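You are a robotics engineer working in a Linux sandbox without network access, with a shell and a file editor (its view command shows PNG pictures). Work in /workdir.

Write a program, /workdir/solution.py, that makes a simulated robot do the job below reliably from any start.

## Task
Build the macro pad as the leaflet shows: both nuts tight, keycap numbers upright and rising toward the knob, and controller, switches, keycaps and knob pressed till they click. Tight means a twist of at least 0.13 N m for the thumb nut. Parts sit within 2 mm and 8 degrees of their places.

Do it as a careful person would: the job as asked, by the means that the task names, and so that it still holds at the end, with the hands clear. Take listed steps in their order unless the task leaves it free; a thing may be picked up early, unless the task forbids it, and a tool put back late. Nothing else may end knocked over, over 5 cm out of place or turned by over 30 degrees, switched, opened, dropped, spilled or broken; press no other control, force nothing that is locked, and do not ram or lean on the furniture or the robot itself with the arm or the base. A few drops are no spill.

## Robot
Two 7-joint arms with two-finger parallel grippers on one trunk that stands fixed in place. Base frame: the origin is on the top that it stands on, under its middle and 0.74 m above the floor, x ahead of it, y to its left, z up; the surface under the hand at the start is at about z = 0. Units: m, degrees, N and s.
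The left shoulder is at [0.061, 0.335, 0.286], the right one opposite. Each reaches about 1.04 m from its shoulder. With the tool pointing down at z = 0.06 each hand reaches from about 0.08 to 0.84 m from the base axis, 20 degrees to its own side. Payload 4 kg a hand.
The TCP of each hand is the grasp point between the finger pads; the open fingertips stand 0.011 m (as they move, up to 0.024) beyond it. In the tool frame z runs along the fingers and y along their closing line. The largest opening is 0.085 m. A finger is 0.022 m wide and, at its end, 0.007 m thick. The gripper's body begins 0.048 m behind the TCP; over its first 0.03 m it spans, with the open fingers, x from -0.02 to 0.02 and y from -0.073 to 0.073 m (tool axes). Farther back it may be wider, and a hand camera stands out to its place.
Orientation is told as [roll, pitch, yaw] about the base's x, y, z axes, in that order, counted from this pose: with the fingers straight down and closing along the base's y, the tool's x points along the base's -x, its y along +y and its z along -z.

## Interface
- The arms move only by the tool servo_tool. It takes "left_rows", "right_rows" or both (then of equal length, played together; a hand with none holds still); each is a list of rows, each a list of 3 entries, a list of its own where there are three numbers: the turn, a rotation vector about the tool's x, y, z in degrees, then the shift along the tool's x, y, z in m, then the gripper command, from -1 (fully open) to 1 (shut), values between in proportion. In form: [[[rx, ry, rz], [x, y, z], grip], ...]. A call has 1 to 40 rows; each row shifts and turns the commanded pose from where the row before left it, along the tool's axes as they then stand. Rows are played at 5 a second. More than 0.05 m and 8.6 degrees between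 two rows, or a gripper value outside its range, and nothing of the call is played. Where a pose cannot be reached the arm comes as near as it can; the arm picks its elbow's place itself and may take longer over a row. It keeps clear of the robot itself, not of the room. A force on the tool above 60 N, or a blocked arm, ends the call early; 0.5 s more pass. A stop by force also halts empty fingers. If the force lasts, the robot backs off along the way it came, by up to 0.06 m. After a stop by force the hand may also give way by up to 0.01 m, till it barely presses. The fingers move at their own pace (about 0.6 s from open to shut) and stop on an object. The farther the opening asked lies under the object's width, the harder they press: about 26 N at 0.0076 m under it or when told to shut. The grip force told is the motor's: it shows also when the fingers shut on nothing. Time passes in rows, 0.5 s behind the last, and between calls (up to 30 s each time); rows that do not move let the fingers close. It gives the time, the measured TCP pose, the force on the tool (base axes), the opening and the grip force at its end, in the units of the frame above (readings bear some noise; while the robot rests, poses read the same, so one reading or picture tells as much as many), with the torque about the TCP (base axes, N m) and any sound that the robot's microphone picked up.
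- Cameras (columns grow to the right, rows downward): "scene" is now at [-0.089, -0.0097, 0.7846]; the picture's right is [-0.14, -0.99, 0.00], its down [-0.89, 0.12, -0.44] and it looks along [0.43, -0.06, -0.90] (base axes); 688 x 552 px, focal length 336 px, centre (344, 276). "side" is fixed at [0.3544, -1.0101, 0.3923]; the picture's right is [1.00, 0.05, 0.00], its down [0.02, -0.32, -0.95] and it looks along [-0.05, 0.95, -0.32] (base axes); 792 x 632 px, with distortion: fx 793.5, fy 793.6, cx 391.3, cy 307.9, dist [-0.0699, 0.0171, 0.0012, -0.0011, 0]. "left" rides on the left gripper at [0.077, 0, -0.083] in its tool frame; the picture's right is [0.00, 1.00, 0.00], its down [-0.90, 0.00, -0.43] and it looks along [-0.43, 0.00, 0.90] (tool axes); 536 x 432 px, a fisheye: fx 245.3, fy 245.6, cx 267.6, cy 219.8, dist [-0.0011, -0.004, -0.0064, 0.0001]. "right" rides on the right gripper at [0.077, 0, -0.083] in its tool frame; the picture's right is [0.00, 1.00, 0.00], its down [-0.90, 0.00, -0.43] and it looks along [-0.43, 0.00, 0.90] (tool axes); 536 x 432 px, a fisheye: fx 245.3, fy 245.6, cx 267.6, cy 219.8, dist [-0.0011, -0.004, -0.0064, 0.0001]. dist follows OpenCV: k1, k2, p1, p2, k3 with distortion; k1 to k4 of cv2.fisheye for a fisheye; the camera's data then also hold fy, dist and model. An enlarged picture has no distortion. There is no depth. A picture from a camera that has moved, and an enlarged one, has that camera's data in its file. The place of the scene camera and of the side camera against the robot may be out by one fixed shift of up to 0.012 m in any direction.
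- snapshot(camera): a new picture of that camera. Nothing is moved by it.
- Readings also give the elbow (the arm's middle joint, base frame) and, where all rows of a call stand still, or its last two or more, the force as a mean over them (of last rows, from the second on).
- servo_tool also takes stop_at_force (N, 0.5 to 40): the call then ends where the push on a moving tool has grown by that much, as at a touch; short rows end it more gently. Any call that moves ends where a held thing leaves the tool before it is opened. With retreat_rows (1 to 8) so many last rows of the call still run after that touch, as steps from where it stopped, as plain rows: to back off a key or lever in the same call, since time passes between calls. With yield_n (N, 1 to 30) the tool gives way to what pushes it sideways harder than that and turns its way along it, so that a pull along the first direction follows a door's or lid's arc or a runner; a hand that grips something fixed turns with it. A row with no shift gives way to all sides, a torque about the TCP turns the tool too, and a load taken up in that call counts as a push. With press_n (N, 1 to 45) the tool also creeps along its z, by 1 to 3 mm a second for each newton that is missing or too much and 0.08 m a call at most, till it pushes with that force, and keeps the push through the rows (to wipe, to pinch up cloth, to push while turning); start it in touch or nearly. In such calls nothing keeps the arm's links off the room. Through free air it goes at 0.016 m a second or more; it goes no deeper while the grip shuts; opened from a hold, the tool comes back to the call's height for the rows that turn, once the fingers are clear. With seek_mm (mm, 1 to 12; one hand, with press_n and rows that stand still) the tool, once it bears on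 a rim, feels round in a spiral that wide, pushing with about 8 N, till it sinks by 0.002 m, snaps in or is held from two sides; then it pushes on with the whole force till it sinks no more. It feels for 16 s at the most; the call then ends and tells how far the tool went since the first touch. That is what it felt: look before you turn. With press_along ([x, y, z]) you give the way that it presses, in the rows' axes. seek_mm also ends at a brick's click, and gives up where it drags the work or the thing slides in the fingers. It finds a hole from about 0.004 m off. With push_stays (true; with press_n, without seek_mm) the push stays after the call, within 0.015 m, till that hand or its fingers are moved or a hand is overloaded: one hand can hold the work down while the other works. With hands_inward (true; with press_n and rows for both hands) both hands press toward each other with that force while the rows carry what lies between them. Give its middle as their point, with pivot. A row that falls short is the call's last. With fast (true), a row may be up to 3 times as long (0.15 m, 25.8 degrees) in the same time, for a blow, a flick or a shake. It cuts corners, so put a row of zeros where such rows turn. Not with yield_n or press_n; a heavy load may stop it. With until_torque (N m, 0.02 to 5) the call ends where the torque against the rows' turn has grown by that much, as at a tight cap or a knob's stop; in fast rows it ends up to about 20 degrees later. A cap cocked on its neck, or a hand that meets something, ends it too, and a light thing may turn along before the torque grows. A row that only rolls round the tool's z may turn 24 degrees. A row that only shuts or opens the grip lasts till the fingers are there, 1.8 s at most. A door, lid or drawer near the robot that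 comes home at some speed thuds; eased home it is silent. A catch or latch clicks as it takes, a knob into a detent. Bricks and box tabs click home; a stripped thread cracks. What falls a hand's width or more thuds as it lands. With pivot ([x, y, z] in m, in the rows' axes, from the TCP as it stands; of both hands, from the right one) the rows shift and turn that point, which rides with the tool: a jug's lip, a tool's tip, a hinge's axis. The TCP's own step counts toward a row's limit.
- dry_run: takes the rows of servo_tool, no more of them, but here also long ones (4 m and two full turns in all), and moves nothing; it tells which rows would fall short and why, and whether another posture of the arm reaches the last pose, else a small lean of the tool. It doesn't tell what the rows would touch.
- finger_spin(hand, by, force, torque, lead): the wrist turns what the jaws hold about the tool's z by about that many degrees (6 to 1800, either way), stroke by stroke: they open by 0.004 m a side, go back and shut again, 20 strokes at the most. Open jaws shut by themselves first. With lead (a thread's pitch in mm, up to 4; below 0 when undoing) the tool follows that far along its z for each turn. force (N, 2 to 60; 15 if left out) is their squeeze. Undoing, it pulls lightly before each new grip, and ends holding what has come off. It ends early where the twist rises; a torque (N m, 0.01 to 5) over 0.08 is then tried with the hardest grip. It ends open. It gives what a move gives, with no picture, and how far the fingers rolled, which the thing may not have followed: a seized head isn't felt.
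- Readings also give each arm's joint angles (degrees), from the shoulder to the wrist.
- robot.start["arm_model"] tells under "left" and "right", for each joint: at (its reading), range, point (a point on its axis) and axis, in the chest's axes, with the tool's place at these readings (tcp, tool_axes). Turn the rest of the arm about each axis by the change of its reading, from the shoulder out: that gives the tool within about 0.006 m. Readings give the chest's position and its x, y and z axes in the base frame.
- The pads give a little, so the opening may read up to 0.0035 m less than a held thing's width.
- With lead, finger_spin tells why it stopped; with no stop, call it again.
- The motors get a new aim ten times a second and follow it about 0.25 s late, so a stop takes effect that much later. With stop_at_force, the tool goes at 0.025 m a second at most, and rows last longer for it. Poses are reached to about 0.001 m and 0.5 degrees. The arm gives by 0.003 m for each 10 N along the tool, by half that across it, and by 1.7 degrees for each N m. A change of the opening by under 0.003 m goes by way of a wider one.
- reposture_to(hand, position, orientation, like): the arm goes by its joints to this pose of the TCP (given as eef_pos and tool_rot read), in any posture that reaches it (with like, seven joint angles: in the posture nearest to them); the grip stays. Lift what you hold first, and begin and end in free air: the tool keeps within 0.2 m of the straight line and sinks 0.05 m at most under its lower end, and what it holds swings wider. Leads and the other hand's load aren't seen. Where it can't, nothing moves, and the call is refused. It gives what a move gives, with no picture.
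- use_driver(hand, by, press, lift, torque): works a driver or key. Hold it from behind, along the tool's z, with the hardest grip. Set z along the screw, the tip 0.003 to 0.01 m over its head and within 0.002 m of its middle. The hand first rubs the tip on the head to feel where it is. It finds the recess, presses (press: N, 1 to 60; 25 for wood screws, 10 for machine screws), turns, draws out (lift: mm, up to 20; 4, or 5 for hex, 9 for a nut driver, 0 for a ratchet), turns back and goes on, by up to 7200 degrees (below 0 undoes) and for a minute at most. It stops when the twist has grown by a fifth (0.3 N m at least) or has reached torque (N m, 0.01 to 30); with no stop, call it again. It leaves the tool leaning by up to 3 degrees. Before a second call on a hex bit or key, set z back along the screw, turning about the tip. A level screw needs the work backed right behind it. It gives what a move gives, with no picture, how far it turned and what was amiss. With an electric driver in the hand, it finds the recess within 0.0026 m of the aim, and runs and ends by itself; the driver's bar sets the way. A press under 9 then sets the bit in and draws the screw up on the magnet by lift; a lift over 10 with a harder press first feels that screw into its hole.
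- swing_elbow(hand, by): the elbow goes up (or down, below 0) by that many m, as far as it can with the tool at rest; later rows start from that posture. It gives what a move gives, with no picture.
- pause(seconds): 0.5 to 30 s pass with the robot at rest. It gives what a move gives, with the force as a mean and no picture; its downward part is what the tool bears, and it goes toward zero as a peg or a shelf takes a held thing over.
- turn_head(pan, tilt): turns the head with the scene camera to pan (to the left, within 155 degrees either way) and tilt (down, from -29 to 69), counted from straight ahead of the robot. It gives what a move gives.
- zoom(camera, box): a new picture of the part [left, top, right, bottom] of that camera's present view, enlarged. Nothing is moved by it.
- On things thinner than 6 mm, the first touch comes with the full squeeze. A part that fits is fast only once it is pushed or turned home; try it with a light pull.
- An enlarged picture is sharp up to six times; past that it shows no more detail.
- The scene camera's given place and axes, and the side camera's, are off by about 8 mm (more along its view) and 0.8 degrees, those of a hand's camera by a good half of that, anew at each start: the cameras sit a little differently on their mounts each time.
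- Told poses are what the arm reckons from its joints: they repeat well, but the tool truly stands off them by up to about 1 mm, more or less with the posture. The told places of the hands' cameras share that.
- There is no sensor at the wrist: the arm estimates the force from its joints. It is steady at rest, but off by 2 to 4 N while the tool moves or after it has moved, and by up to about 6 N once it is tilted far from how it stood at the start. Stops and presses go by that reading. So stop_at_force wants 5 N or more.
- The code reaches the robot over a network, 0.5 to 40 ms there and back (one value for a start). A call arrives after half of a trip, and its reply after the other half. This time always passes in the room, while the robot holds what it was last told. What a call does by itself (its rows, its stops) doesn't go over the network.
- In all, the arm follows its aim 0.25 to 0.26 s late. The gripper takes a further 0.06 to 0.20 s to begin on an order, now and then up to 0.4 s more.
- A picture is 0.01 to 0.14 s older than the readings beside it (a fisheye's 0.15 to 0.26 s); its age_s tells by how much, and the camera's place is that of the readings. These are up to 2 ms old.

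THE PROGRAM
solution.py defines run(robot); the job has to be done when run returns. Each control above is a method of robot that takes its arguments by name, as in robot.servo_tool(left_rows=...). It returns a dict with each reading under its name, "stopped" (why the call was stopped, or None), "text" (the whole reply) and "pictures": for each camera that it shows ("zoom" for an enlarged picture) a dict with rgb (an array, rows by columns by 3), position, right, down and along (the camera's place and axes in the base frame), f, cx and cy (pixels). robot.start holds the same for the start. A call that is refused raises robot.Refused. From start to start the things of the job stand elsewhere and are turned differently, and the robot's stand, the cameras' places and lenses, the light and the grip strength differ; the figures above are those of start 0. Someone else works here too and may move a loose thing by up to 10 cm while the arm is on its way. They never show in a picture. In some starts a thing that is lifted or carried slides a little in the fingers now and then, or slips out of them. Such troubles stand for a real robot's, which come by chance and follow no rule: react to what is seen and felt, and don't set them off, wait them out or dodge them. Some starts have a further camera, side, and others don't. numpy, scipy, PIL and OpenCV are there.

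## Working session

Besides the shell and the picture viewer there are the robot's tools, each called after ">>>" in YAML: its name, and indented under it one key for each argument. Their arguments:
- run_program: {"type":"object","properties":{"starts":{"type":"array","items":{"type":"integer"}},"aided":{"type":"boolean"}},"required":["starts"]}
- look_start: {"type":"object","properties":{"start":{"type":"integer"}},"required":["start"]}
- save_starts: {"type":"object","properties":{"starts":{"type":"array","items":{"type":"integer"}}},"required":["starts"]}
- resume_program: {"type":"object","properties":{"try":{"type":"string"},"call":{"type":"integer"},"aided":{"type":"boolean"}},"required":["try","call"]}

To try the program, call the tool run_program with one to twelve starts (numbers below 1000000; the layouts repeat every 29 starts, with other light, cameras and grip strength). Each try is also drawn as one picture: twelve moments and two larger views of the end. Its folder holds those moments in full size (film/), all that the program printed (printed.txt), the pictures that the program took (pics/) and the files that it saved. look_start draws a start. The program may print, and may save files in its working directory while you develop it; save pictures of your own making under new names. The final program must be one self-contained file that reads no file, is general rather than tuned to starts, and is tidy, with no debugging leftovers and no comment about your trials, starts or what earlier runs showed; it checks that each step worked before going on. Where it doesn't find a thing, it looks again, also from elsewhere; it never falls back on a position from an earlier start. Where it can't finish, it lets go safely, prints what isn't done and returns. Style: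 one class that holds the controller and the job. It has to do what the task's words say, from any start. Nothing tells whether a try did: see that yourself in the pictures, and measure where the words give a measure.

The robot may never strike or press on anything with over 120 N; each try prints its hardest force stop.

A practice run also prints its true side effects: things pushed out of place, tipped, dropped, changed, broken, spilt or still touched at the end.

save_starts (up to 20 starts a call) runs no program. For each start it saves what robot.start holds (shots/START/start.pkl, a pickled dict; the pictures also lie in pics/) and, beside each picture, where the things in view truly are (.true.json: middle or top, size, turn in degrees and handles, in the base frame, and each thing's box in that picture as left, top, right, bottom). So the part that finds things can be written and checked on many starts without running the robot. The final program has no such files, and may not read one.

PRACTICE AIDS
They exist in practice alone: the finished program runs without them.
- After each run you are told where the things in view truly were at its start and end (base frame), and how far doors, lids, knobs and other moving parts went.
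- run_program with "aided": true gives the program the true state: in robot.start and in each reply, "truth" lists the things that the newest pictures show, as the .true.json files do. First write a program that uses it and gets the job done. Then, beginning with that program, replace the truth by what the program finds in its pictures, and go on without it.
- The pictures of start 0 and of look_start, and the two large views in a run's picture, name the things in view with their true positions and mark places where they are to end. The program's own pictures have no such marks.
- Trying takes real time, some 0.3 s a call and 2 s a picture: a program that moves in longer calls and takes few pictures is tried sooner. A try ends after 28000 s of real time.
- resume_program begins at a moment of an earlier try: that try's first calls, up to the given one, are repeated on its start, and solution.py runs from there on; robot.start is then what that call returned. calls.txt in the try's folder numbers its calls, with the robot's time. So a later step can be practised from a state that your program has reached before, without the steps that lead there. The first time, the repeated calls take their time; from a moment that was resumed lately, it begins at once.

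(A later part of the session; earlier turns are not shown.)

```bash
cd /workdir && cat src/p6a_robot.py | head -150; grep -n "def touching" -A25 src/*.py | cut -d- -f3-; sed -n 1,200p src/p2_parts.py
```

```text
class MacroPadBuilder:
    """Controls the robot and does the job."""

    def __init__(self, robot):
        self.robot, self.reading, self.kit = robot, robot.start, make_kit()
        self.aim = {hand: self.tool(hand) for hand in HANDS}
        self.opening = dict.fromkeys(HANDS, FULL_OPENING)
        self.lenses = {hand: robot.start["pictures"][hand] for hand in HANDS}
        self.mount = {hand: np.eye(4) for hand in HANDS}
        self.held = dict.fromkeys(HANDS)
        self.trail, self.bumps = {hand: [] for hand in HANDS}, {hand: [] for hand in HANDS}
        self.at_rest, self.clicked = True, False
        self.furniture = [block(-1, 2, 0.4, 2, 2), block(0.68, 2, -2, 2, 2), block(0.45, 2, -2, 2, 0.2)]
        self.scene_error = np.eye(4)
        self.room = self.pad = self.assembly = self.lost_at = None
        self.fitted, self.surveys, self.pops = [], [], []
        self.visited, self.refuted, self.failed_views, self.failed_grasps, self.failed_presses = [], [], [], [], []
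        self.update_room()

    # ------------------------------------------------------------ readings and plain moves

    def call(self, control, **arguments):
        reply = getattr(self.robot, control)(**arguments)
        reply = dev.drop(self, control, arguments, reply)  #dev
        dev.called(self, control, arguments, reply)  #dev
        if "left_eef_pos" in reply:
            self.reading = reply
        for hand in HANDS:
            if self.held[hand] and ("left the tool" in (reply["stopped"] or "") or self.width(hand) < MM):
                self.held[hand], self.lost_at = None, self.tool(hand)[:3, 3]
        sounds = "".join(line for line in reply["text"].splitlines() if line.startswith("heard:"))
        self.clicked = (self.clicked or "snap" in sounds or "click" in sounds) and "pop" not in sounds
        if "pop" in sounds:
            self.pops.append(min((self.tool(hand)[:3, 3] for hand in HANDS), key=lambda place: place[2]))
        return reply

    def tool(self, hand):
        axes = Rotation.from_euler("xyz", self.reading[f"{hand}_tool_rot"], degrees=True).as_matrix()
        return frame(axes, self.reading[f"{hand}_eef_pos"]) @ POINTING_DOWN

    def joints(self, hand):
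        return np.array(self.reading[f"{hand}_joint angles"])

    def width(self, hand):
        return self.reading[f"{hand}_width"]

    def glide(self, hand, goal, speed=0.12, **options):
        """Moves the tool along a straight line; tells why it stopped early, if it did."""
        start, grip = self.aim[hand], 1 - 2 * self.opening[hand] / FULL_OPENING
        step = difference(goal, start)
        count = int(np.clip(np.ceil(max(np.linalg.norm(step[:3]) * 5 / speed, angle(goal, start) / 7)), 1, 40))
        rows = []
        for i in range(count):
            back = moved(start, step * i / count)[:3, :3].T / count
            rows.append([np.degrees(back @ step[3:]).tolist(), (back @ step[:3]).tolist(), float(grip)])
        stopped = self.call("servo_tool", **{f"{hand}_rows": rows}, **options)["stopped"]
        self.aim[hand], self.at_rest = self.tool(hand) if stopped else goal, False
        return stopped

    def nudge(self, hand, goal):
        """Moves the tool until its readings, which friction keeps a little off the aim, agree with the goal."""
        self.glide(hand, goal, 0.05)
        for _ in range(3):
            error = difference(goal, self.tool(hand))
            if np.linalg.norm(error[:2]) < 0.45 * MM and abs(error[2]) < MM and np.linalg.norm(error[3:]) < 0.007:
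                break
            self.glide(hand, moved(goal, 0.7 * error))
            self.aim[hand] = goal

    def roll(self, hand, degrees, advance=0.0):
        """Turns the tool about its own axis, clockwise as it looks, and moves it that far along the axis."""
        count, grip = int(abs(degrees) / 17) + 1, 1 - 2 * self.opening[hand] / FULL_OPENING
        rows = [[[0, 0, float(degrees / count)], [0, 0, float(advance / count)], float(grip)]] * count
        stopped = self.call("servo_tool", **{f"{hand}_rows": rows})["stopped"]
        self.aim[hand] = self.tool(hand) if stopped else self.aim[hand] @ turn("z", degrees) @ shift(z=advance)
        self.at_rest = False
        return stopped

    def set_opening(self, hand, opening):
        self.opening[hand] = min(opening, FULL_OPENING)
        self.glide(hand, self.aim[hand])

    def swing(self, hand, joints, goal=None):
        """Moves the arm by its joints to a posture, by halves where the robot refuses; tells whether it got there."""
        goal, start = skeleton(hand, joints)[2] if goal is None else goal, self.joints(hand)
        turned = Rotation.from_matrix((goal @ POINTING_DOWN)[:3, :3]).as_euler("xyz", degrees=True)
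        try:
            stopped = self.call("reposture_to", hand=hand, position=goal[:3, 3].tolist(), orientation=turned.tolist(),
                                like=joints.tolist())["stopped"]
        except self.robot.Refused:
            dev.note("refused", np.round(start), np.round(joints))  #dev
            return (np.abs(joints - start).max() > 16 and self.swing(hand, (start + joints) / 2)
                    and self.swing(hand, joints, goal))
        self.aim[hand], self.at_rest = self.tool(hand) if stopped else goal, False
        self.trail[hand].append(start)
        if stopped and "left the tool" not in stopped:
            self.bumps[hand].append(self.joints(hand))
        return not stopped

    # ------------------------------------------------------------ keeping clear of things

    def update_room(self):
        self.room = edge_model(robot_solids() + placed(self.furniture, self.scene_error), 1000)

    def clearance(self, hand, joints, tool, opening, load=None):
        """The least gap between the arm, with what it holds, and the room, the other arm or where it met something."""
        balls = hand_balls(opening)
        behind = balls[:, 2] < -0.04
        balls[:, :3] = apply(tool, balls[:, :3])
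        body = balls[behind]
        least = np.min(body[:, 2] - body[:, 3]) - 0.012
        for bump in self.bumps[hand]:
            least = min(least, distance(tool, skeleton(hand, bump)[2]) - 0.05)
        if self.pad is not None:
            least = min(least, np.min(gaps(PAD_BULK, apply(inverse(self.pad), body[:, :3])) - body[:, 3]))
        balls = np.vstack([balls, arm_balls(hand, joints)[3:]])
        if load is not None:
            corners = apply(tool @ load.pose, load.part.model.corners[:8])
            balls = np.vstack([balls, np.c_[corners, np.zeros(8)]])
        other = PARKED_BALLS[other_hand(hand)]
        apart = np.linalg.norm(balls[:, None, :3] - other[:, :3], axis=2) - other[:, 3]
        return min(least, np.min(np.minimum(gaps(self.room, balls[:, :3]), apart.min(1)) - balls[:, 3]))

    def unseen(self, tool, point):
        """Whether the robot's body or the room stands between the hand's camera and a point."""
        return gaps(self.room, np.linspace(apply(tool, CAMERA[:3, 3]), point, 12)[:9]).min() < 0.014

    def column(self, hand, bottom, opening, rise, load=None):
        """A way down to a tool pose: from travelling height along the tool, and the last `rise` straight down."""
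        near = raised(bottom, rise)
        top = near @ shift(z=max(TRAVEL_HEIGHT - near[2, 3], 0) / near[2, 2])
        best, blind = None, 2.0 * (rise > 0 and self.unseen(near, apply(bottom, (0, 0, 0.02))))
        for swivel in (0, 15, -15, 30, -30, 50):
            poses = (bottom, near, top) if rise else (top,)
            ways = [posture(hand, pose, swivel) for pose in poses]
            if any(way is None for way in ways) or np.ptp(ways, axis=0).max() > 40:
                continue
            gap = min(self.clearance(hand, way, pose, opening, load) for way, pose in zip(ways, poses))
            strain = np.max(np.maximum(JOINT_LOW + 10 - ways, ways - (JOINT_HIGH - 10)), initial=0) / 10
            strain = 0.4 * strain + 0.02 * max(22 - abs(ways[0][5]), 0)
            cost = blind + strain + 0.006 * abs(swivel) + 40 * max(0.02 - gap, 0)
            if gap > 0.002 and (best is None or cost < best.cost):
                best = Record(hand=hand, bottom=bottom, near=near, top=top, joints=ways[-1], cost=cost)
                best.gap = gap  #dev
            if best is not None and best.cost < blind + 0.1:
                break
        return best

src/p6c_carry.py:243:    def touching(self, point, rise, aside=0.0):
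        """Tool poses with the tips of the shut fingers that far above a point, each with a cost."""
        tools = []
        for by, lean in itertools.product(range(0, 360, 30), (0, 15, -15, 30, 45)):
            tool = upright_tool((0, 0, 0), heading(self.pad) + by, lean)
            tool = shift(*(point - apply(tool, (-7.4 * MM * np.sign(lean), aside, finger_reach(0))))) @ tool
            gap = gaps(self.assembly, apply(inverse(self.pad) @ tool, fingertips(0))).min()
            repeats = sum(abs(tool[:3, 1] @ failed[:3, 1]) > 0.7 for failed in self.failed_presses)
            tools.append((raised(tool, rise), 0.02 * abs(lean) + 0.3 * max(2 - gap / MM, 0) + 0.7 * repeats))
        return tools

    def drag(self, part, found):
        """Draws a part that is hard to grip toward free table, with the fingertips on it; tells where it then is."""
        room, points = self.free_room(), apply(found.pose, part.model.points[::3])
        step = max((0.04 * turn("z", by)[:3, 0] for by in range(0, 360, 15)),
                   key=lambda step: sum(np.minimum(room(points + share * step), 0.025).mean() for share in (0.4, 1)))
        top = apply(found.pose, part.top if part.long else part.middle)
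        top[2] = top[2] if part.long else points[:, 2].max()
        column = self.reach_for(found.hand, self.touching(top, 0.008), 0)
        hand = column.hand
        self.glide(hand, raised(column.bottom, -0.014), 0.012, stop_at_force=6)
        dev.note("drag", step, self.tool(hand)[2, 3] - column.bottom[2, 3], self.reading[f"{hand}_wrist_force"])  #dev
        self.glide(hand, shift(*step) @ self.aim[hand], 0.025, press_n=7, press_along=(-self.aim[hand][2, :3]).tolist())
        dev.note("dragged", self.tool(hand)[:3, 3] - column.bottom[:3, 3], self.reading[f"{hand}_wrist_force"])  #dev
        self.aim[hand], self.failed_grasps = self.tool(hand), []
        self.leave(hand)

# ---------------------------------------------------------------- the kit
# The pad's frame: x toward the knob, y away from the yellow stripe, z up from the table.

KEYS = [(-47.625 + 19.05 * i, y) for i, y in enumerate((-6, -2, 3, 6, 3, -2))]
STUDS = [(-76, 5), (76, 5)]
CAP_COLOURS = ("red", "orange", "yellow", "green", "blue", "purple")
BOARD_LEVEL, PLATE_LEVEL, PLATE_TOP = 18.0, 19.6, 24.55
PITCH = 0.8 * MM


def base_shape():
    pieces = [solid("dark", oblong(131, 30, 0.8), 0, 10, edges="t"),
              mark("yellow", oblong(126.5, 2.2, at=(0, -26.5)), 11.2)]
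    for x, y in ((-119, 16), (0, 17), (119, 16)):
        pieces += [solid("yellow", ring(3.55, (x, way * y), 6, 30), 11, 18) for way in (-1, 1)]
    for at in STUDS:
        pieces += [solid("yellow", ring(5.55, at, 6, 30), 11, 18), solid("grey", ring(2.5, at, 16), 18, 33, edges="r"),
                   solid("grey", ring(2.5, at, 16), 33, 34, ring(1.5, at, 16), edges="t")]
    return edge_model(pieces, 1.0)


def board_shape():
    pieces = [solid("green", oblong(126, 22), 0, 1.6)]
    pieces += [mark(None, ring(2.85, at, 16), 1.6) for at in STUDS + KEYS]
    pieces += [solid("dark", oblong(2.15, 17.2, at=(-112 + x, 0)), 1.6, 6.6) for x in (-7.62, 7.62)]
    pieces += [solid("grey", oblong(6, 6, at=(112, 0)), 1.6, 8.1), solid("grey", ring(3, (112, 0)), 8.1, 21, edges="r"),
               solid("grey", ring(3, (112, 0)), 21, 21.8, ring(2, (112, 0)), edges="t")]
    return edge_model(pieces, 1.0)


def plate_shape():
    pieces = [solid("grey", oblong(87, 22), 0, 5)]
    pieces += [mark("wood", oblong(7.1, 7.1, at=at), 5) for at in KEYS]
    pieces += [mark("wood", ring(2.8, at, 16), 5) for at in STUDS]
    return edge_model(pieces, 1.0)


def nut_shape():
    return edge_model([solid("yellow", ring(6.2, sides=16), 0, 2.5, edges="br"),
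                       solid("yellow", ring(9, sides=16), 2.5, 11.5, edges="brt"),
                       solid("yellow", ring(9, sides=16), 11.5, 12, ring(8.5, sides=16), edges="t"),
                       mark(None, ring(2.55, sides=16), 12), mark(None, ring(2.55, sides=16), 0, -1)], 0.7)


def controller_shape():
    pieces = [solid("blue", oblong(9, 16.45), 6.4, 8), solid("dark", oblong(3.5, 3.5, at=(0, -3)), 8, 9),
              solid("grey", oblong(4.4, 3.45, 0.7, at=(0, 13.9)), 8, 11, edges="bt")]
    for x in (-7.62, 7.62):
        pieces += [solid("dark", oblong(1.25, 15.25, at=(x, 0)), 4, 6.4, edges="b"),
                   solid(None, oblong(0.4, 14.4, at=(x, 0)), 0, 4, edges="")]
        pieces += [mark(None, oblong(0.42, 0.42, at=(x, 2.54 * (i - 5.5))), 8.9) for i in range(12)]
    return edge_model(pieces, 0.7)


def switch_shape():
    return edge_model([solid("dark", ring(2, sides=12), -7.7, -4.9, edges="br"),
                       solid("dark", oblong(6.4, 6.4), -4.9, 0, oblong(6.95, 6.95), edges="bs"),
                       solid("grey", oblong(7.8, 7.8, 0.7), 0, 1, edges="bt"),
                       solid("grey", oblong(6.95, 6.95, 0.55), 1, 6.5, oblong(5.8, 5.8, 0.55), edges="bt"),
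                       mark("red", oblong(3, 3), 6.6),
                       solid("red", oblong(2.04, 0.67), 6.6, 10.25, edges="st"),
                       solid("red", oblong(0.67, 2.04), 6.6, 10.25, edges="st")], 0.6)


def keycap_shape(colour):
    return edge_model([solid(colour, oblong(9.07, 9.07, 0.7), 0, 11.1, oblong(7.5, 7.5, 0.7), edges="br"),
                       solid(colour, oblong(7.5, 7.5, 0.7), 11.1, 11.7, oblong(7.04, 7.04, 0.5), edges="t")], 0.6)


def knob_shape():
    """Its side mirrors the table, all but a band down the middle."""
    return edge_model([solid("wood", ring(10), 0, 15, edges="brt"), solid("grey", ring(10), 15, 16, ring(9), edges="t"),
                       solid("grey", ring(5.5), 0, 15, edges=""), solid("grey", ring(10), 0, 1, edges=""),
                       mark(None, ring(3.2, sides=16), 0, -1)], 0.7)


def finger_reach(opening):
    """How far the fingertips stand beyond the TCP at this opening."""
    return np.sqrt((59.4 * MM) ** 2 - (opening / 2 - 4.9 * MM) ** 2) - 35.1 * MM


def pads_shape(opening):
    """The two finger pads in the tool's frame."""
    arc = np.radians([0, 30, 60, 90])
    corner = np.c_[7.4 + 3.6 * np.cos(arc), 3.6 * np.sin(arc) - 3.6]
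    outline = np.vstack([(11, -37.2), corner, corner[::-1] * (-1, 1), (-11, -37.2)])
    pad = [solid(None, outline, 0, 1.57, edges="bt"), solid(None, outline, 1.57, 6.6, edges="")]
    for way in (-1, 1):
        pad += placed([mark(None, oblong(3.3, 18, at=(-3.3 * way, -19.2)), 11)], turn("y", 90 * way))
    place = shift(y=-opening / 2, z=finger_reach(opening)) @ turn("x", 90)
    return edge_model(placed(pad, place) + placed(pad, turn("z", 180) @ place), 0.8)


def fingers_shape(opening):
    """The gripper as plain blocks in the tool's frame: the pads, their thicker backs and the body."""
    inner, tip = opening / 2, finger_reach(opening)
    finger = [block(-0.011, 0.011, inner, inner + 0.007, tip, tip - 0.038),
              block(-0.008, 0.008, inner, inner + 0.014, tip - 0.007, tip - 0.038),
              block(-0.016, 0.016, inner + 0.003, inner + 0.04, tip - 0.038, -0.08)]
    body = block(-0.02, 0.02, -0.073, 0.073, -0.048, -0.078)
    return edge_model(finger + placed(finger, turn("z", 180)) + [body], 2.0)


@functools.cache
def fingertips(opening):
    """Points on the fingers' ends, in the tool's frame."""
    points = fingers_shape(opening).points
    return points[points[:, 2] > -0.005]


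def faces(across, half_width, half_length, x=0.0):
    """Two opposite faces of a part that may be gripped: across which heading, their size, and where along its x."""
    return Record(across=across, width=2 * half_width * MM, half_length=half_length * MM, x=x * MM)


def make_part(name, model, colours, area, lies, likeness, sides, band, lowest, seats, entry, slack, top, **more):
    """What the robot knows of a kind of part (mm and degrees).

    colours, area: how it shows from above. lies: how it can rest, as (heading of the tilt's axis, tilt).
    likeness: the turn after which its shape is the same. band: the heights between which the pads hold it.
    lowest: how low on it the fingertips may be. entry: how far above its seat it first meets it.
    slack: the least and the most that it may be above its seat when let go. top: where to press on it.
    taper: how its faces slope. clear: the share of its edges that a picture must show.
    started: the height under which it is surely in its seat. calm: the tilts at which it may be laid down.
    slope: how far from level the line across the gripped faces may be. firm: the least hold that will do.
    """
    restings = [turn("x", by) @ turn("z", -about) for about, by in lies]
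    restings = [raised(pose, -apply(pose, model.corners)[:, 2].min()) for pose in restings]
    low, high = model.corners.min(0), model.corners.max(0)
    usual = dict(long=False, round=False, legend=False, clicks=False, taper=0, clear=0.58, started=(entry - 1) * MM,
                 calm=(0, 18), slope=0.15, firm=0.08)
    return Record(**{**usual, **more}, name=name, model=model, colours=colours, area=area, restings=restings,
                  likeness=likeness, sides=sides, band=np.multiply(band, MM), lowest=lowest * MM,
                  middle=(low + high) / 2, radius=np.linalg.norm(high - low) / 2, entry=entry * MM,
                  seats=[shift(*np.multiply(seat, MM)) for seat in seats], slack=np.multiply(slack, MM),
                  top=np.multiply(top, MM))


def make_kit():
    """The parts. `board_end` is the board as gripped by its sockets or encoder, to be laid across the base."""
    flat, board = dict(long=True, clear=0.68, started=6 * MM, calm=(0, 0)), board_shape()
    return Record(
        base=make_part("base", base_shape(), ("dark", "yellow"), 15700, [(0, 0)], 360, [], (1, 10), 1,
                       [], 0, (0, 0), (0, 0, 11), long=True, clear=0.55),
        board=make_part("board", board, ("green",), 11000, [(0, 0)], 360, [faces(90, 22, 60)], (0, 1.6), -4,
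                        [(0, 0, BOARD_LEVEL)], 16, (-1, 4), (0, 0, 1.6), firm=0.62, **flat),
        board_end=make_part("board", board, ("green",), 11000, [(0, 0)], 360,
                            [faces(90, 17.2, 10, -112), faces(0, 9.8, 10, -112), faces(0, 6, 5, 112),
                             faces(90, 6, 5, 112)], (1.6, 6.6), 2.1,
                            itertools.product((-37, 37), (-90, -20, 20, 90), [11]), 25, (0, 0), (0, 0, 1.6),
                            firm=0.2, **flat),
        plate=make_part("plate", plate_shape(), ("grey",), 7600, [(0, 0)], 360, [faces(90, 22, 45)], (0, 5), 0.8,
                        [(0, 0, PLATE_LEVEL)], 14.4, (-1, 4), (0, -10, 5), slope=0.5, **flat),
        nut=make_part("nut", nut_shape(), ("yellow",), 260, [(0, 0), (11.25, 90), (0, 180)], 22.5,
                      [faces(by, 8.83, 1.7) for by in np.arange(11.25, 180, 22.5)], (2.5, 11.5), 2.5,
                      [(*at, PLATE_TOP) for at in STUDS], 9.5, (0, 4), (0, 0, 12),
                      round=True, started=6.5 * MM, clear=0.55),
        controller=make_part("controller", controller_shape(), ("blue", "dark"), 480,
                             [(0, 0), (0, 180), (90, 101), (270, 101)], 360, [faces(0, 9, 11), faces(90, 16.9, 6)],
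                             (4.5, 8), 4, [(-112, 0, BOARD_LEVEL + 2.6)], 4, (1.5, 2), (0, -2, 9), clicks=True),
        switch=make_part("switch", switch_shape(), ("grey", "red", "dark"), 250,
                         [(0, by) for by in (0, 31.3, 74, 110, 136)], 90, [faces(0, 7.8, 7), faces(90, 7.8, 7)],
                         (0, 1), -2.2, [(*at, PLATE_TOP) for at in KEYS], 8, (2, 4), (0, 0, 10.25),
                         clicks=True, taper=11.8, started=6.5 * MM, clear=0.52, calm=(26, 33)),
        caps=[make_part(f"keycap F{i + 1}", keycap_shape(colour), (colour,), 330, [(0, 0), (0, 97.8), (0, 180)], 90,
                        [faces(0, 9, 7), faces(90, 9, 7)], (1, 11.7), 2, [(*KEYS[i], PLATE_TOP + 6.5)], 4, (1.5, 2),
                        (0, 0, 11.7), clicks=True, taper=7.8, legend=True)
              for i, colour in enumerate(CAP_COLOURS)],
        knob=make_part("knob", knob_shape(), ("grey",), 260, [(0, 0), (0, 87), (0, 180)], 15,
                       [faces(by, 9.9, 1.3) for by in np.arange(7.5, 180, 15)], (1, 15), 3,
                       [(112, 0, BOARD_LEVEL + 12)], 10, (2.5, 3.5), (0, 0, 16), clicks=True, round=True, clear=0.5))
```

```bash
cd /workdir && cat > dev/count.py <<'EOF'
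import glob,re,sys
for run in sorted(sum((glob.glob(f'runs/{p}_*') for p in sys.argv[1:]),[])):
    try: L=open(run+'/log.txt').read()
    except: continue
    h=re.findall(r'heard: ([^)]*)',L); words=[w.strip() for x in h for w in x.split(',')]
    last=re.findall(r'===== (\d+)',L)
    print(run[5:], 'last',last[-1:] , 'snap',words.count('snap'),'pop',words.count('pop'),'net',words.count('snap')-words.count('pop'), {w for w in words}-{'snap','pop'}, [x for x in h if ',' in x and 'thud' not in x])
EOF
python3 dev/count.py 037 038 039 041 042
```

```text
037_start100 last ['18'] snap 17 pop 4 net 13 set() ['pop, pop']
037_start105 last ['18'] snap 14 pop 1 net 13 set() []
037_start106 last ['18'] snap 14 pop 0 net 14 set() []
037_start116 last ['0'] snap 0 pop 0 net 0 set() []
037_start118 last ['18'] snap 13 pop 0 net 13 set() []
037_start119 last ['18'] snap 13 pop 0 net 13 set() []
037_start126 last ['18'] snap 15 pop 1 net 14 set() []
037_start133 last ['1'] snap 0 pop 0 net 0 set() []
037_start62 last ['18'] snap 24 pop 12 net 12 set() []
037_start64 last ['18'] snap 11 pop 0 net 11 set() []
037_start74 last ['18'] snap 13 pop 0 net 13 set() []
037_start92 last ['18'] snap 12 pop 1 net 11 {'thud'} []
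038_start105 last ['18'] snap 12 pop 0 net 12 set() []
038_start116 last ['17'] snap 12 pop 1 net 11 set() []
038_start117 last ['18'] snap 14 pop 3 net 11 set() []
038_start118 last ['18'] snap 13 pop 0 net 13 set() []
038_start119 last ['18'] snap 12 pop 1 net 11 set() []
038_start133 last ['18'] snap 15 pop 1 net 14 set() []
038_start62 last ['18'] snap 16 pop 2 net 14 {'thud'} []
038_start64 last ['18'] snap 17 pop 4 net 13 set() []
038_start74 last ['18'] snap 16 pop 2 net 14 set() []
038_start92 last ['18'] snap 12 pop 0 net 12 {'thud'} []
038_start95 last ['18'] snap 14 pop 0 net 14 set() []
038_start99 last ['18'] snap 14 pop 0 net 14 {'thud'} []
039_start10 last ['18'] snap 15 pop 1 net 14 {'thud'} []
039_start15 last ['18'] snap 14 pop 0 net 14 set() []
039_start17 last ['18'] snap 19 pop 5 net 14 set() []
039_start18 last ['18'] snap 14 pop 0 net 14 set() []
039_start58 last ['18'] snap 15 pop 1 net 14 set() []
039_start61 last ['18'] snap 14 pop 0 net 14 set() []
039_start69 last ['18'] snap 15 pop 1 net 14 set() []
039_start70 last ['1'] snap 0 pop 0 net 0 set() []
039_start71 last ['18'] snap 14 pop 0 net 14 set() []
039_start72 last ['18'] snap 14 pop 0 net 14 set() []
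039_start8 last ['18'] snap 14 pop 0 net 14 set() []
039_start9 last ['18'] snap 19 pop 5 net 14 set() []
041_start145 last ['18'] snap 15 pop 1 net 14 set() []
041_start146 last ['18'] snap 14 pop 1 net 13 set() []
041_start147 last ['18'] snap 19 pop 5 net 14 set() []
041_start148 last ['7'] snap 3 pop 0 net 3 set() []
041_start149 last ['18'] snap 14 pop 0 net 14 set() []
041_start150 last ['18'] snap 14 pop 0 net 14 set() []
041_start151 last ['18'] snap 14 pop 0 net 14 {'thud'} []
041_start152 last ['18'] snap 18 pop 5 net 13 set() []
041_start158 last ['18'] snap 14 pop 0 net 14 {'thud'} []
041_start159 last ['18'] snap 16 pop 2 net 14 {'thud'} []
041_start161 last ['18'] snap 14 pop 0 net 14 set() []
041_start164 last ['18'] snap 14 pop 0 net 14 set() []
042_start148 last ['18'] snap 15 pop 1 net 14 set() []
042_start153 last ['18'] snap 16 pop 2 net 14 set() []
042_start154 last ['18'] snap 14 pop 0 net 14 set() []
042_start155 last ['18'] snap 14 pop 1 net 13 set() []
042_start156 last ['18'] snap 14 pop 0 net 14 set() []
042_start157 last ['18'] snap 14 pop 0 net 14 set() []
042_start160 last ['18'] snap 16 pop 3 net 13 set() []
042_start162 last ['18'] snap 15 pop 1 net 14 set() []
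042_start163 last ['18'] snap 16 pop 3 net 13 set() []
042_start179 last ['18'] snap 16 pop 2 net 14 set() []
042_start181 last ['18'] snap 14 pop 0 net 14 set() []
042_start190 last ['18'] snap 19 pop 5 net 14 set() []
```

```bash
cd /workdir && awk "/===== 15 /,/===== 16 /" runs/042_start155/log.txt | cut -c1-200; awk "/===== 12 /,/===== 13 /" runs/042_start160/log.txt | cut -c1-200 | tail -32;  awk "/===== 15 /,/===== 16 /" runs/038_start117/log.txt | cut -c1-200 | tail -22
```

```text
c981 t1409 r2115 ===== 15 keycap F5
c985 t1416 r2127 985_keycapF5 0.823 0.647 0.635 [326.4 -377.9 0.1] yaw 65.6 tilt 0.7
c985 t1416 r2128 rivals (-0.001 -0.001 -0.001 -0.001 0.647 0.073)
c985 t1416 r2128 legend 0.367 [326.4 -377.9 0.1] yaw -114.4 tilt 0.7
c985 t1416 r2130 grasp left seat (-114 9) 2 0.586 0.604 1.514 0.046 [66 73 0 19 -7 81 49]
c990 t1436 r2141 990_close 0.720 [326.2 -376.1 1.6] yaw -114.4 tilt 2.4
c992 t1440 r2144 down None [0.23 0.33 -0.24] (0.200 1.400 0.700)
c993 t1441 r2145 shut 0.017 30.000 (0.300 1.700 0.200)
c998 t1445 r2150 998_held 0.824 [1.38 -0.63 0.68] [-1.68 3.68 0.50] 0.017
c998 t1445 r2150 seating 0.369 0.002 0.052 [78 37 0 98 11 42 -60] 171.702
c1001 t1452 r2158 1001_held 0.802 [1.12 0.35 -0.02] [0.01 -0.09 -0.21] 0.017
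c1005 t1456 r2163 1005_held 0.788 [0.10 -0.59 -0.07] [1.80 0.09 0.65] 0.017
c1005 t1456 r2164 1005_pad 0.613 [0.09 0.85 0.58] [180.7 -136.0 0.9] yaw -27.2 tilt 0.0
c1009 t1460 r2168 set in None [0.91 0.12 1.78] (-0.500 1.400 -0.100)
c1011 t1461 r2174 1011_held 0.759 [-0.30 -0.02 -0.05] [-0.08 0.36 0.06] 0.017
c1011 t1461 r2175 off [0.52 0.09 1.78] 0.343 0.142
c1012 t1462 r2178 TEXT servo_tool (heard: pop)
c1019 t1473 r2187 TEXT servo_tool (heard: snap)
c1019 t1473 r2187 press 24 -1.027 (-1.000 4.700 11.000) 0.000 180.000
c1023 t1476 r2191 1023_pad 0.625 [-0.27 -0.49 -0.41] [180.5 -136.5 0.5] yaw -27.3 tilt 0.1
c1023 t1476 r2191 1023_seated 0.909 [0.1 0.2 0.6] yaw 1.1 tilt 0.5
c1023 t1476 r2191 off [0.07 0.16 0.62] 0.485 1.051
c1030 t1483 r2198 press 24 -0.733 (0.000 3.400 13.300) 0.000 180.000
c1038 t1494 r2207 press 24 -0.694 (-0.200 5.800 12.900) 0.000 165.000
c1041 t1496 r2209 ===== 16 keycap F6
c1166 t1637 r2538 legend 0.596 [146.0 -240.1 0.9] yaw 38.8 tilt 0.5
c1166 t1637 r2538 grasp left seat (39 0) 2 0.660 0.215 1.144 0.011 [81 48 0 75 0 57 -120]
c1170 t1651 r2549 1170_close 0.714 [147.4 -238.5 1.5] yaw 38.6 tilt 0.3
c1175 t1657 r2553 down None [0.23 -0.29 -0.21] (-0.100 -0.800 1.700)
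c1176 t1658 r2554 shut 0.017 38.000 (-0.300 -1.100 0.900)
c1180 t1661 r2558 1180_held 0.887 [-0.08 -0.53 0.19] [0.72 0.80 -0.14] 0.017
c1180 t1661 r2558 seating 0.108 0.002 0.052 [68 23 0 128 -0 29 -76] 179.485
c1183 t1665 r2565 1183_held 0.847 [-0.59 -0.25 0.33] [0.21 0.05 0.06] 0.017
c1187 t1668 r2570 1187_held 0.849 [-0.13 -0.18 -0.07] [0.13 -0.12 -0.02] 0.017
c1187 t1668 r2570 1187_pad 0.687 [-0.33 0.06 -0.18] [202.8 40.0 0.3] yaw 8.5 tilt 0.0
c1191 t1672 r2575 TEXT servo_tool (heard: snap)
c1191 t1672 r2575 set in None [0.38 0.06 0.74] (0.600 0.200 1.200)
c1192 t1673 r2578 TEXT pause (heard: pop)
c1193 t1673 r2579 1193_held 0.874 [0.12 0.40 0.17] [-0.16 0.09 0.05] 0.017
c1193 t1673 r2579 off [0.26 -0.43 1.87] 0.163 0.022
c1200 t1685 r2590 press 24 -0.523 (-1.400 3.300 19.000) 0.000 180.000
c1204 t1688 r2594 1204_pad 0.612 [-0.32 -1.36 0.24] [202.5 38.7 0.5] yaw 8.4 tilt 0.0
c1204 t1688 r2594 1204_seated 0.790 [-0.1 -0.1 1.0] yaw 0.3 tilt 3.1
c1204 t1688 r2594 off [-0.08 -0.14 0.96] 3.126 0.331
c1208 t1694 r2600 press 24 -0.371 (-0.300 2.500 19.900) 0.000 165.000
c1209 t1695 r2602 press 32 -0.471 (-0.700 2.900 25.400) 0.000 165.000
c1214 t1698 r2606 1214_pad 0.702 [1.02 0.82 -0.17] [203.5 39.5 0.4] yaw 8.6 tilt 0.1
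c1214 t1698 r2606 1214_seated 0.815 [0.1 0.1 0.8] yaw 0.5 tilt 0.3
c1214 t1698 r2606 off [0.15 0.09 0.77] 0.336 0.463
c1221 t1707 r2614 press 24 0.140 (-2.100 0.900 20.400) 0.000 165.000
c1222 t1708 r2615 press 32 0.040 (-1.300 2.500 26.500) 0.000 165.000
c1227 t1712 r2619 1227_pad 0.773 [-0.55 0.86 -0.10] [202.9 40.4 0.3] yaw 8.4 tilt 0.1
c1227 t1712 r2619 1227_seated 0.891 [0.3 0.1 0.7] yaw 0.7 tilt 0.1
c1227 t1712 r2619 off [0.32 0.06 0.72] 0.110 0.687
c1231 t1718 r2624 press 24 -0.263 (-2.200 5.000 18.600) 0.000 180.000
c1242 t1730 r2635 press 24 -1.443 (-2.100 1.600 13.400) 0.000 180.000
c1244 t1732 r2637 ===== 13 keycap F3
c1768 t2264 r3100 1768_pad 0.604 [0.02 -0.02 0.64] [286.3 -2.7 0.8] yaw -87.4 tilt 0.1
c1769 t2268 r3104 STOP servo_tool DROP the held thing left the tool (([0.29 -0.03 0.06] [57 35.80 -0.40 107.70 0.30 37.20 29.50]) ([0.40 -0.33 0.66] [4.90 -5.20 4.30 50.20 0.50 104.80 89.90]))
c1770 t2269 r3107 TEXT servo_tool (heard: snap)
c1770 t2269 r3107 set in stopped in row 3 (left [-0.67 0.11 4.90] (0.700 0.300 2.300)
c1770 t2269 r3107 off [-0.67 0.11 4.90] 0.258 0.248
c1771 t2270 r3108 TEXT servo_tool (heard: pop)
c1775 t2273 r3112 1775_pad 0.674 [0.07 -0.16 -0.87] [286.4 -2.8 -0.0] yaw -87.3 tilt 0.2
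c1775 t2273 r3112 1775_seated 0.810 [0.1 0.1 2.9] yaw -0.9 tilt 0.2
c1775 t2273 r3112 off [0.12 0.06 2.90] 0.244 0.944
c1781 t2284 r3121 press 24 -0.107 (-2.300 1.700 15.900)
c1782 t2284 r3123 press 32 -0.207 (-2.900 2.600 20.000)
c1786 t2288 r3128 1786_pad 0.715 [-0.75 0.27 0.80] [285.6 -2.6 0.8] yaw -87.4 tilt 0.0
c1786 t2288 r3128 1786_seated 0.822 [-0.2 -0.4 1.1] yaw 0.0 tilt 3.3
c1786 t2288 r3128 off [-0.25 -0.39 1.09] 3.320 0.025
c1790 t2292 r3132 press 24 -0.919 (-2.100 1.600 14.400)
c1791 t2293 r3134 press 32 -1.019 (-1.700 3.400 20.700)
c1795 t2296 r3138 1795_pad 0.668 [0.26 0.05 -0.14] [285.9 -2.5 0.6] yaw -87.3 tilt 0.0
c1795 t2296 r3138 1795_seated 0.807 [-0.3 -0.5 1.2] yaw -0.1 tilt 3.5
c1795 t2296 r3138 off [-0.26 -0.46 1.18] 3.456 0.058
c1802 t2304 r3145 press 24 -0.572 (-2.500 1.200 14.200)
c1808 t2310 r3151 press 24 -0.842 (-2.700 4.300 15.900)
c1810 t2312 r3153 ===== 16 keycap F6
```

```bash
cd /workdir && cat src/p6c_carry.py | sed -n 1,186p; grep -n "def upright_tool" -A10 src/*.py | cut -d- -f3-
```

```text
    # ------------------------------------------------------------ planning

    def known_column(self, memo, hand, bottom, opening, rise, load=None):
        """As `column`, but tool poses that differ by only a few mm share one answer."""
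        key = (hand, load is None, *np.round(bottom[:3, :3].ravel() * 30), *np.round(bottom[:3, 3] / 0.012))
        if key not in memo:
            memo[key] = self.column(hand, bottom, opening, rise, load)
        return memo[key]

    def seating(self, hand, load, seat, memo=None, after=None):
        """The best way to bring a held part to its seat: the column, the part's turn, and where to let go."""
        part, best, fingers = load.part, None, fingertips(load.width + 4 * MM)
        heights = np.arange(max(part.slack[0], 0), part.slack[1] + 0.1 * MM, 0.5 * MM)
        for by in [0] if part.legend else np.arange(0, 360, part.likeness):
            tool = seat @ turn("z", by) @ inverse(load.pose)
            if tilt(tool) < (176 if part is self.kit.nut else 130):
                continue
            arguments = hand, self.pad @ tool, load.width, part.entry + 0.009, load
            column = self.column(*arguments) if memo is None else self.known_column(memo, *arguments)
            if column is None:
                continue
            cost = column.cost + 0.002 * np.abs(column.joints - (self.joints(hand) if after is None else after)).max()
            if best is not None and cost >= best.cost:
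                continue
            for height in heights:
                gap = gaps(self.assembly, apply(raised(tool, height), fingers)).min() / MM
                if gap > 0.7:
                    break
            beside = gaps(self.assembly, apply(raised(tool, height + 1.5 * MM), fingers)).min() / MM
            cost += 0.3 * max(1.5 - beside, 0) + 2 * max(0.5 - gap, 0)
            if gap > (0 if memo is not None else -1.5) and (best is None or cost < best.cost):
                best = Record(column=column, target=seat @ turn("z", by), height=height, cost=cost)
        return best

    def floor_under(self, part, pose):
        """The height that the fingertips must stay above beside a part, which may be sunk in a hole of the plate."""
        if part.long:
            return 0.0
        x, y, _ = np.abs(apply(inverse(self.pad) @ pose, part.middle))
        return max(apply(pose, part.model.corners)[:, 2].min(), PLATE_TOP * MM * (x < 0.08 and y < 0.018))

    def plan_grasp(self, part, found, holds, seat):
        """The best grip on a part; with a seat, one from which it can be set in without being put down."""
        options = list(grasps(part, found.pose, holds(part, found.pose), self.floor_under(part, found.pose),
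                              seat is not None))
        if part is self.kit.nut and seat is not None:
            options = [grasp for grasp in options if abs(grasp.slant) < 1 and grasp.offset < 1]
        firmest = max([0.4] + [grasp.cover for grasp in options])
        for grasp in options:
            grasp.opening = grasp.width + (0.014 if grasp.width > 0.04 else 0.009)
            grasp.load = Record(part=part, pose=inverse(grasp.tool) @ found.pose, width=grasp.width, waist=grasp.waist,
                                clear=found.edges)
            grasp.cost += 2 * (1 - grasp.cover / firmest) + 0.03 * grasp.offset
            grasp.cost += 0.005 * abs(grasp.lean) + 0.02 * max(-grasp.lean, 0)
            grasp.cost += 4 * crowding(part, found.pose, grasp.tool, grasp.opening, found.view)
            if seat is None:
                grasp.cost += 0.06 * putting_leans(grasp.load)[0][0]
            else:
                grasp.cost += 0.02 * abs(grasp.slant) + 0.02 * max(-grasp.slant, 0)
            for tool in self.failed_grasps:
                if distance(grasp.tool, tool) < 0.03 and abs(grasp.tool[:3, 1] @ tool[:3, 1]) > 0.95:
                    grasp.cost += 0.8 + (angle(grasp.tool, tool) < 12)
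        memo, best = {}, None
        for grasp in sorted(options, key=lambda grasp: grasp.cost):
            if best is not None and grasp.cost + 0.1 > best.cost:
                break
            tips = apply(inverse(self.pad) @ grasp.tool, fingertips(grasp.opening))
            passing = tips[tips[:, 2] < BOARD_LEVEL * MM] * (1, 1, 0) + UP * (BOARD_LEVEL + 0.8) * MM
            blocked = max(np.interp(gaps(self.assembly, points).min(initial=1) / MM, (deep, 0, 0.5), (8, 3, 0))
                          for points, deep in ((tips, -3), (passing, -0.7)))
            for hand in HANDS:
                column = self.known_column(memo, hand, grasp.tool, grasp.opening, 0.025)
                if column is None:
                    continue
                cost = grasp.cost + blocked + self.effort(column) + 0.4 * (hand != found.hand)
                if best is not None and cost >= best.cost:
                    continue
                way = Record(cost=0) if seat is None else self.seating(hand, grasp.load, seat, memo, column.joints)
                if way is not None and (best is None or cost + way.cost < best.cost):
                    exact = self.column(hand, grasp.tool, grasp.opening, 0.025)
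                    if exact is not None:
                        best = Record(grasp=grasp, column=exact, seat=seat, cost=cost + way.cost, blocked=blocked > 5)
        return best

    def plan_pick(self, part, found, seat):
        """How to take a part: straight to its seat if that goes well, else so as to lay it down more handily first."""
        ways = [(0, part, square_holds, seat)] if found.read or not part.legend else []
        if part is self.kit.board:
            ways += [(3, self.kit.board_end, square_holds, None), (4, part, square_holds, None)]
        else:
            ways += [(3, part, square_holds, None)] + [(4.5, part, skewed_holds, None)] * (not part.long)
        best = None
        for handicap, handled, holds, goal in ways:
            plan = (best is None or best.cost > handicap) and self.plan_grasp(handled, found, holds, goal)
            if plan and (best is None or plan.cost + handicap < best.cost):
                best, plan.cost = plan, plan.cost + handicap
        return best

    # ------------------------------------------------------------ picking up and putting down

    def holds(self, hand):
        return self.held[hand] is not None

    def look_at_held(self, hand):
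        load = self.held[hand]
        pose, part = self.tool(hand) @ load.pose, load.part
        if part.long:
            return [self.look(hand, apply(self.tool(hand), (x, 0, 0.02)), 3) for x in (0.085, 0)]
        return [self.look(hand, apply(pose, part.middle), 6)]

    def measure_held(self, hand, views=None):
        """Measures the held part anew, for it may have slid or swung between the pads; tells whether it could."""
        if not self.holds(hand):
            return False
        load, views = self.held[hand], views or self.look_at_held(hand)
        part, tool = load.part, self.tool(hand)
        if self.fitted and tool[2, 3] < 0.07:
            for view in views:
                view.covers = [view.covers[0], (self.assembly, self.pad)]
        best = fit_in_fingers(load, tool, views)
        clear = match(part.model, best, views)
        change = difference(inverse(tool) @ best, load.pose)  #dev
        dev.show("held", views[0], [(part.model, best)], clear, change[:3] / MM, np.degrees(change[3:]), self.width(hand))  #dev
        if clear > 0.85 * part.clear:
            load.pose, load.clear = inverse(tool) @ best, clear
        return clear > 0.85 * part.clear

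    def look_again(self, hand, part, found):
        """The part's pose as seen from just above it; None if it is no longer there."""
        view = self.look(hand, apply(found.pose, part.middle), 2.2 if part.long else 6)
        if part.long:
            pose = fit(part.model, found.pose, [view], (3, 3, 3, 2, 2, 2))
        else:
            view.covers.append((self.assembly, raised(self.pad, -MM)))
            starts = [shift(*np.multiply(step, 2 * MM)) @ found.pose
                      for step in itertools.product(range(-2, 3), range(-2, 3), range(-1, 2))]
            pose = search(part.model, starts, [view], (2, 2, 1, 1, 1, 3), 4)
        dev.show("close", view, [(part.model, pose)], match(part.model, pose, [view]), dev.pp(pose))  #dev
        return pose if match(part.model, pose, [view]) > 0.85 * part.clear else None

    def pick_up(self, found, plan):
        """Takes a second, close look at the part, grips it and lifts it; tells whether it is in the hand."""
        grasp, column, load = plan.grasp, plan.column, plan.grasp.load
        hand, part = column.hand, load.part
        dev.note("grasp", hand, "seat" if plan.seat is not None else "move", grasp.kind, round(grasp.offset), grasp.cover, grasp.cost, plan.cost, column.gap, np.round(column.joints))  #dev
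        if not self.enter(column):
            self.failed_grasps.append(grasp.tool)
            return False
        self.opening[hand] = grasp.opening
        self.glide(hand, column.near, 0.08)
        pose = self.look_again(hand, part, found)
        if pose is None:
            self.failed_grasps.append(grasp.tool)
            self.refuted.append(found.pose)
            self.leave(hand, 0)
            return False
        centre = apply(inverse(found.pose), apply(grasp.tool, [0, 0, finger_reach(grasp.width)]))
        turned = np.degrees(difference(pose, found.pose)[5])
        goal = shift(*apply(pose, centre)) @ turn("z", turned) @ shift(*-apply(found.pose, centre)) @ grasp.tool
        self.nudge(hand, raised(goal, 0.012))
        stopped = self.glide(hand, goal, 0.012, stop_at_force=6)
        short = self.tool(hand)[2, 3] - goal[2, 3]
        dev.note("down", stopped, difference(self.tool(hand), goal)[:3] / MM, self.reading[f"{hand}_wrist_force"])  #dev
        if not stopped or short < max(part.band[1] - part.lowest - 2.5 * MM, 2 * MM):
            self.set_opening(hand, 0)
            dev.note("shut", self.width(hand), self.reading[f"{hand}_grasp_force"], self.reading[f"{hand}_wrist_force"])  #dev
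            if self.width(hand) > (0.55 * grasp.width if part.long else 4 * MM):
                load.pose = inverse(self.tool(hand)) @ pose
                load.pose[1, 3] -= apply(load.pose, load.waist)[1]
                self.held[hand] = load
                self.glide(hand, raised(self.aim[hand], 0.012), 0.04)
            else:
                self.set_opening(hand, grasp.opening)
        if not self.holds(hand):
            self.failed_grasps.append(grasp.tool)
        self.leave(hand, 0.013 if self.holds(hand) else 0.025)
        self.measure_held(hand)
        return self.holds(hand)

    def let_go(self, hand):
        if self.holds(hand):
            self.held[hand] = None
            self.set_opening(hand, self.width(hand) + 6 * MM)

    def free_room(self):
src/p4_arm.py:106:def upright_tool(place, yaw, lean=0.0):
    """The tool pointing down at a place, its camera toward `yaw`; a lean above zero lifts the camera."""
    return shift(*place) @ turn("z", yaw + 180) @ POINTING_DOWN @ turn("y", lean)


def square_holds(part, pose):
    """Where the pads may lie flat on the part: the closing line's heading, the width, and points of the faces."""
    for pair, along in itertools.product(part.sides, np.arange(-60, 61, 15) * MM if part.long else [0]):
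        face = pose @ shift(pair.x) @ turn("z", pair.across) @ shift(y=along)
        slope, length = abs(face[2, 0]), min(pair.half_length, 0.011)
        if slope <= part.slope and abs(along) <= pair.half_length:
```

```bash
cd /workdir && awk "/===== 10 /,/===== 11 /" runs/041_start146/log.txt | cut -c1-180; awk "/===== 7 /,/===== 8 /" runs/041_start152/log.txt | cut -c1-180 | tail -24; grep -n "def seating" -A45 src/*.py | cut -d- -f3- | head -5; cat dev/exp_old1.py | head -50
```

```text
c700 t1024 r1556 ===== 10 switch
c704 t1029 r1565 704_switch 0.209 0.750 0.548 [391.6 350.9 31.2] yaw 10.4 tilt 137.8
c705 t1029 r1581 705_switch 0.316 0.756 0.560 [414.9 350.6 31.1] yaw 1.5 tilt 131.4
c706 t1029 r1606 706_switch 0.326 0.217 0.456 [388.3 366.0 7.9] yaw 90.4 tilt 11.4
c710 t1052 r1634 710_switch 0.388 0.063 0.605 [217.2 -223.7 9.6] yaw 4.3 tilt 4.3
c714 t1062 r1663 714_switch 0.328 0.817 0.518 [415.9 353.9 19.7] yaw -178.7 tilt 136.5
c728 t1081 r1707 728_switch 0.279 0.551 0.914 [543.1 -251.3 31.1] yaw -51.1 tilt 110.4
c729 t1081 r1736 729_switch 0.201 0.547 0.459 [552.3 -182.7 9.5] yaw -72.0 tilt 136.2
c730 t1081 r1764 730_switch 0.319 0.491 0.487 [538.1 -154.2 31.6] yaw -84.5 tilt 133.8
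c734 t1106 r1793 734_switch 0.635 0.562 0.738 [170.7 -61.1 7.7] yaw 42.5 tilt 108.9
c734 t1106 r1799 grasp left move (-47 -15) 4 0.584 1.477 5.092 0.032 [69 40 0 94 -6 60 -18]
c739 t1124 r1815 739_close 0.742 [170.9 -61.0 8.0] yaw 42.7 tilt 109.4
c741 t1129 r1817 down None [0.24 -0.05 -0.09] (-2.100 -1.900 1.900)
c742 t1130 r1818 shut 0.016 44.800 (-1.300 -2.100 1.700)
c747 t1133 r1825 747_held 0.651 [-0.14 -0.24 -0.11] [-0.13 0.08 0.93] 0.016
c747 t1133 r1829 via [46 50 -8 93 -11 77 58]
c751 t1148 r1841 TEXT servo_tool (heard: pop)
c759 t1157 r1860 759_switch 0.695 0.741 0.828 [165.4 20.1 9.0] yaw -90.8 tilt 31.5
c759 t1157 r1861 grasp left move (-1 0) 0 0.969 0.157 3.668 0.047 [71 24 0 126 -0 30 -70]
c763 t1173 r1872 763_close 0.684 [165.8 21.2 8.5] yaw -90.8 tilt 31.0
c765 t1178 r1874 down None [0.22 -0.15 0.35] (-1.800 -2.700 1.500)
c766 t1179 r1875 shut 0.016 44.600 (-1.000 -2.300 1.000)
c770 t1182 r1880 770_held 0.613 [-0.56 0.15 -0.67] [6.19 1.03 -0.25] 0.016
c781 t1194 r1898 781_switch 0.694 0.674 0.826 [376.7 19.8 8.0] yaw -87.8 tilt 31.0
c781 t1194 r1898 grasp left seat (2 31) 2 0.780 0.301 1.143 0.016 [88 34 27 126 51 18 -117]
c785 t1204 r1907 785_close 0.655 [373.5 22.1 6.5] yaw -87.8 tilt 30.7
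c787 t1209 r1910 down None [-0.17 0.12 0.28] (-1.900 -1.000 3.800)
c788 t1210 r1911 shut 0.013 45.000 (-2.100 0.100 5.600)
c793 t1213 r1916 793_held 0.706 [-0.19 0.44 0.56] [-0.76 -1.24 0.03] 0.013
c793 t1213 r1916 seating 0.288 0.002 0.043 [59 33 0 106 0 39 28] 178.275
c793 t1213 r1919 via [72 33 15 115 30 21 -32]
c797 t1224 r1931 797_held 0.691 [0.43 -0.97 0.72] [0.79 0.09 0.15] 0.013
c801 t1228 r1940 801_held 0.698 [0.36 -0.52 -0.07] [2.26 0.87 1.37] 0.013
c801 t1228 r1940 801_pad 0.672 [0.02 -0.24 0.06] [291.9 -3.5 -0.3] yaw -85.9 tilt 0.1
c806 t1233 r1947 set in None [-0.23 0.11 2.05] (-0.200 -0.500 1.900)
c808 t1234 r1953 808_held 0.603 [0.18 0.36 -0.66] [-3.15 -0.14 -1.56] 0.013
c808 t1234 r1953 off [0.29 -0.09 2.73] 3.197 1.739
c813 t1240 r1961 TEXT servo_tool (heard: snap)
c813 t1240 r1961 press 24 -1.066 (-1.600 0.900 14.800) 0.000 180.000
c817 t1244 r1965 817_pad 0.690 [-0.15 0.13 0.07] [291.8 -3.4 -0.3] yaw -86.0 tilt 0.0
c817 t1244 r1965 817_seated 0.572 [0.1 -0.1 0.8] yaw -0.5 tilt 1.4
c817 t1244 r1965 off [0.07 -0.14 0.79] 1.384 0.488
c817 t1244 r1965 ===== 11 keycap F1
c636 t928 r1406 636_pad 0.724 [-0.99 2.06 0.48] [188.0 -43.3 0.5] yaw 70.3 tilt 0.1
c639 t932 r1409 set in None [-0.10 -0.00 3.61] (1.500 1.800 2.800)
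c641 t933 r1415 641_held 0.746 [-0.01 0.10 -0.29] [0.38 0.64 0.08] 0.016
c641 t933 r1415 off [-0.00 0.01 4.00] 0.609 0.030
c649 t942 r1423 TEXT servo_tool (heard: snap)
c649 t942 r1423 press 24 -0.996 (0.300 3.400 15.100) 0.000 180.000
c650 t943 r1425 TEXT servo_tool (heard: pop)
c653 t945 r1427 653_pad 0.732 [0.06 -0.42 -0.15] [188.0 -43.7 0.3] yaw 70.4 tilt 0.2
c653 t945 r1430 653_seated 0.562 [0.4 0.2 0.5] yaw 0.1 tilt 0.9
c653 t945 r1430 off [0.35 0.23 0.53] 0.880 0.109
c659 t956 r1438 TEXT servo_tool (heard: snap)
c659 t956 r1438 press 24 -0.739 (0.400 3.300 14.100) 0.000 180.000
c660 t956 r1440 TEXT servo_tool (heard: pop)
c663 t959 r1442 663_pad 0.746 [0.44 -0.13 -0.26] [188.5 -43.8 0.1] yaw 70.3 tilt 0.1
c663 t959 r1445 663_seated 0.545 [0.4 -0.1 0.8] yaw -0.5 tilt 0.5
c663 t959 r1445 off [0.41 -0.07 0.77] 0.470 0.492
c669 t968 r1453 TEXT servo_tool (heard: snap)
c669 t968 r1453 press 24 -0.575 (2.700 2.200 14.500) 0.000 180.000
c670 t969 r1454 TEXT servo_tool (heard: pop)
c673 t971 r1456 673_pad 0.672 [0.14 -0.47 0.00] [188.6 -44.3 0.1] yaw 70.3 tilt 0.1
c673 t971 r1458 673_seated 0.527 [-0.0 0.0 1.0] yaw 0.8 tilt 1.1
c673 t971 r1458 off [-0.04 0.02 0.96] 1.106 0.778
c677 t977 r1463 press 24 -0.320 (-0.100 2.700 15.800) 0.000 180.000
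c679 t978 r1465 ===== 8 switch
src/p6c_carry.py:11:    def seating(self, hand, load, seat, memo=None, after=None):
        """The best way to bring a held part to its seat: the column, the part's turn, and where to let go."""
        part, best, fingers = load.part, None, fingertips(load.width + 4 * MM)
        heights = np.arange(max(part.slack[0], 0), part.slack[1] + 0.1 * MM, 0.5 * MM)
        for by in [0] if part.legend else np.arange(0, 360, part.likeness):
def exp1(b):
    sw=b.kit.switch; rng=np.random.default_rng(0); hand='right'; res={0:[],1:[],2:[]}
    for rep in range(4):
        for seat in sw.seats:
            off=rng.uniform(-1.3,1.3,2)*MM
            for mode in (0,1,2):
                if mode==0: top,op,aside=10.25,0,3.4*MM
                elif mode==1: top,op,aside=6.5,0.007,0
                else: top,op,aside=10.25,0,4.5*MM
                tools=b.touching(apply(b.pad@seat,(off[0],off[1],top*MM)),5*MM,op,aside)
                column=b.reach_for(hand,tools,op); hand=column.hand
                b.nudge(hand,column.bottom); b.pops=[]; w=b.width(hand)
                b.glide(hand,raised(column.bottom,-(5*MM+24*ARM_GIVE)),0.015,stop_at_force=32)
                snap='snap' in b.reading['text']; z=(b.tool(hand)[2,3]-column.bottom[2,3])/MM+5; F=b.reading[f'{hand}_wrist_force'][2]; w2=b.width(hand)
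                b.glide(hand,column.near,0.08)
                dev.note('EXP',mode,off/MM,round(tilt(column.bottom)),z,F,w/MM,w2/MM,'snap' if snap else '','POP' if b.pops else ''); res[mode].append(len(b.pops))
    print({k:(sum(v),len(v)) for k,v in res.items()})
    raise RuntimeError('done')
```

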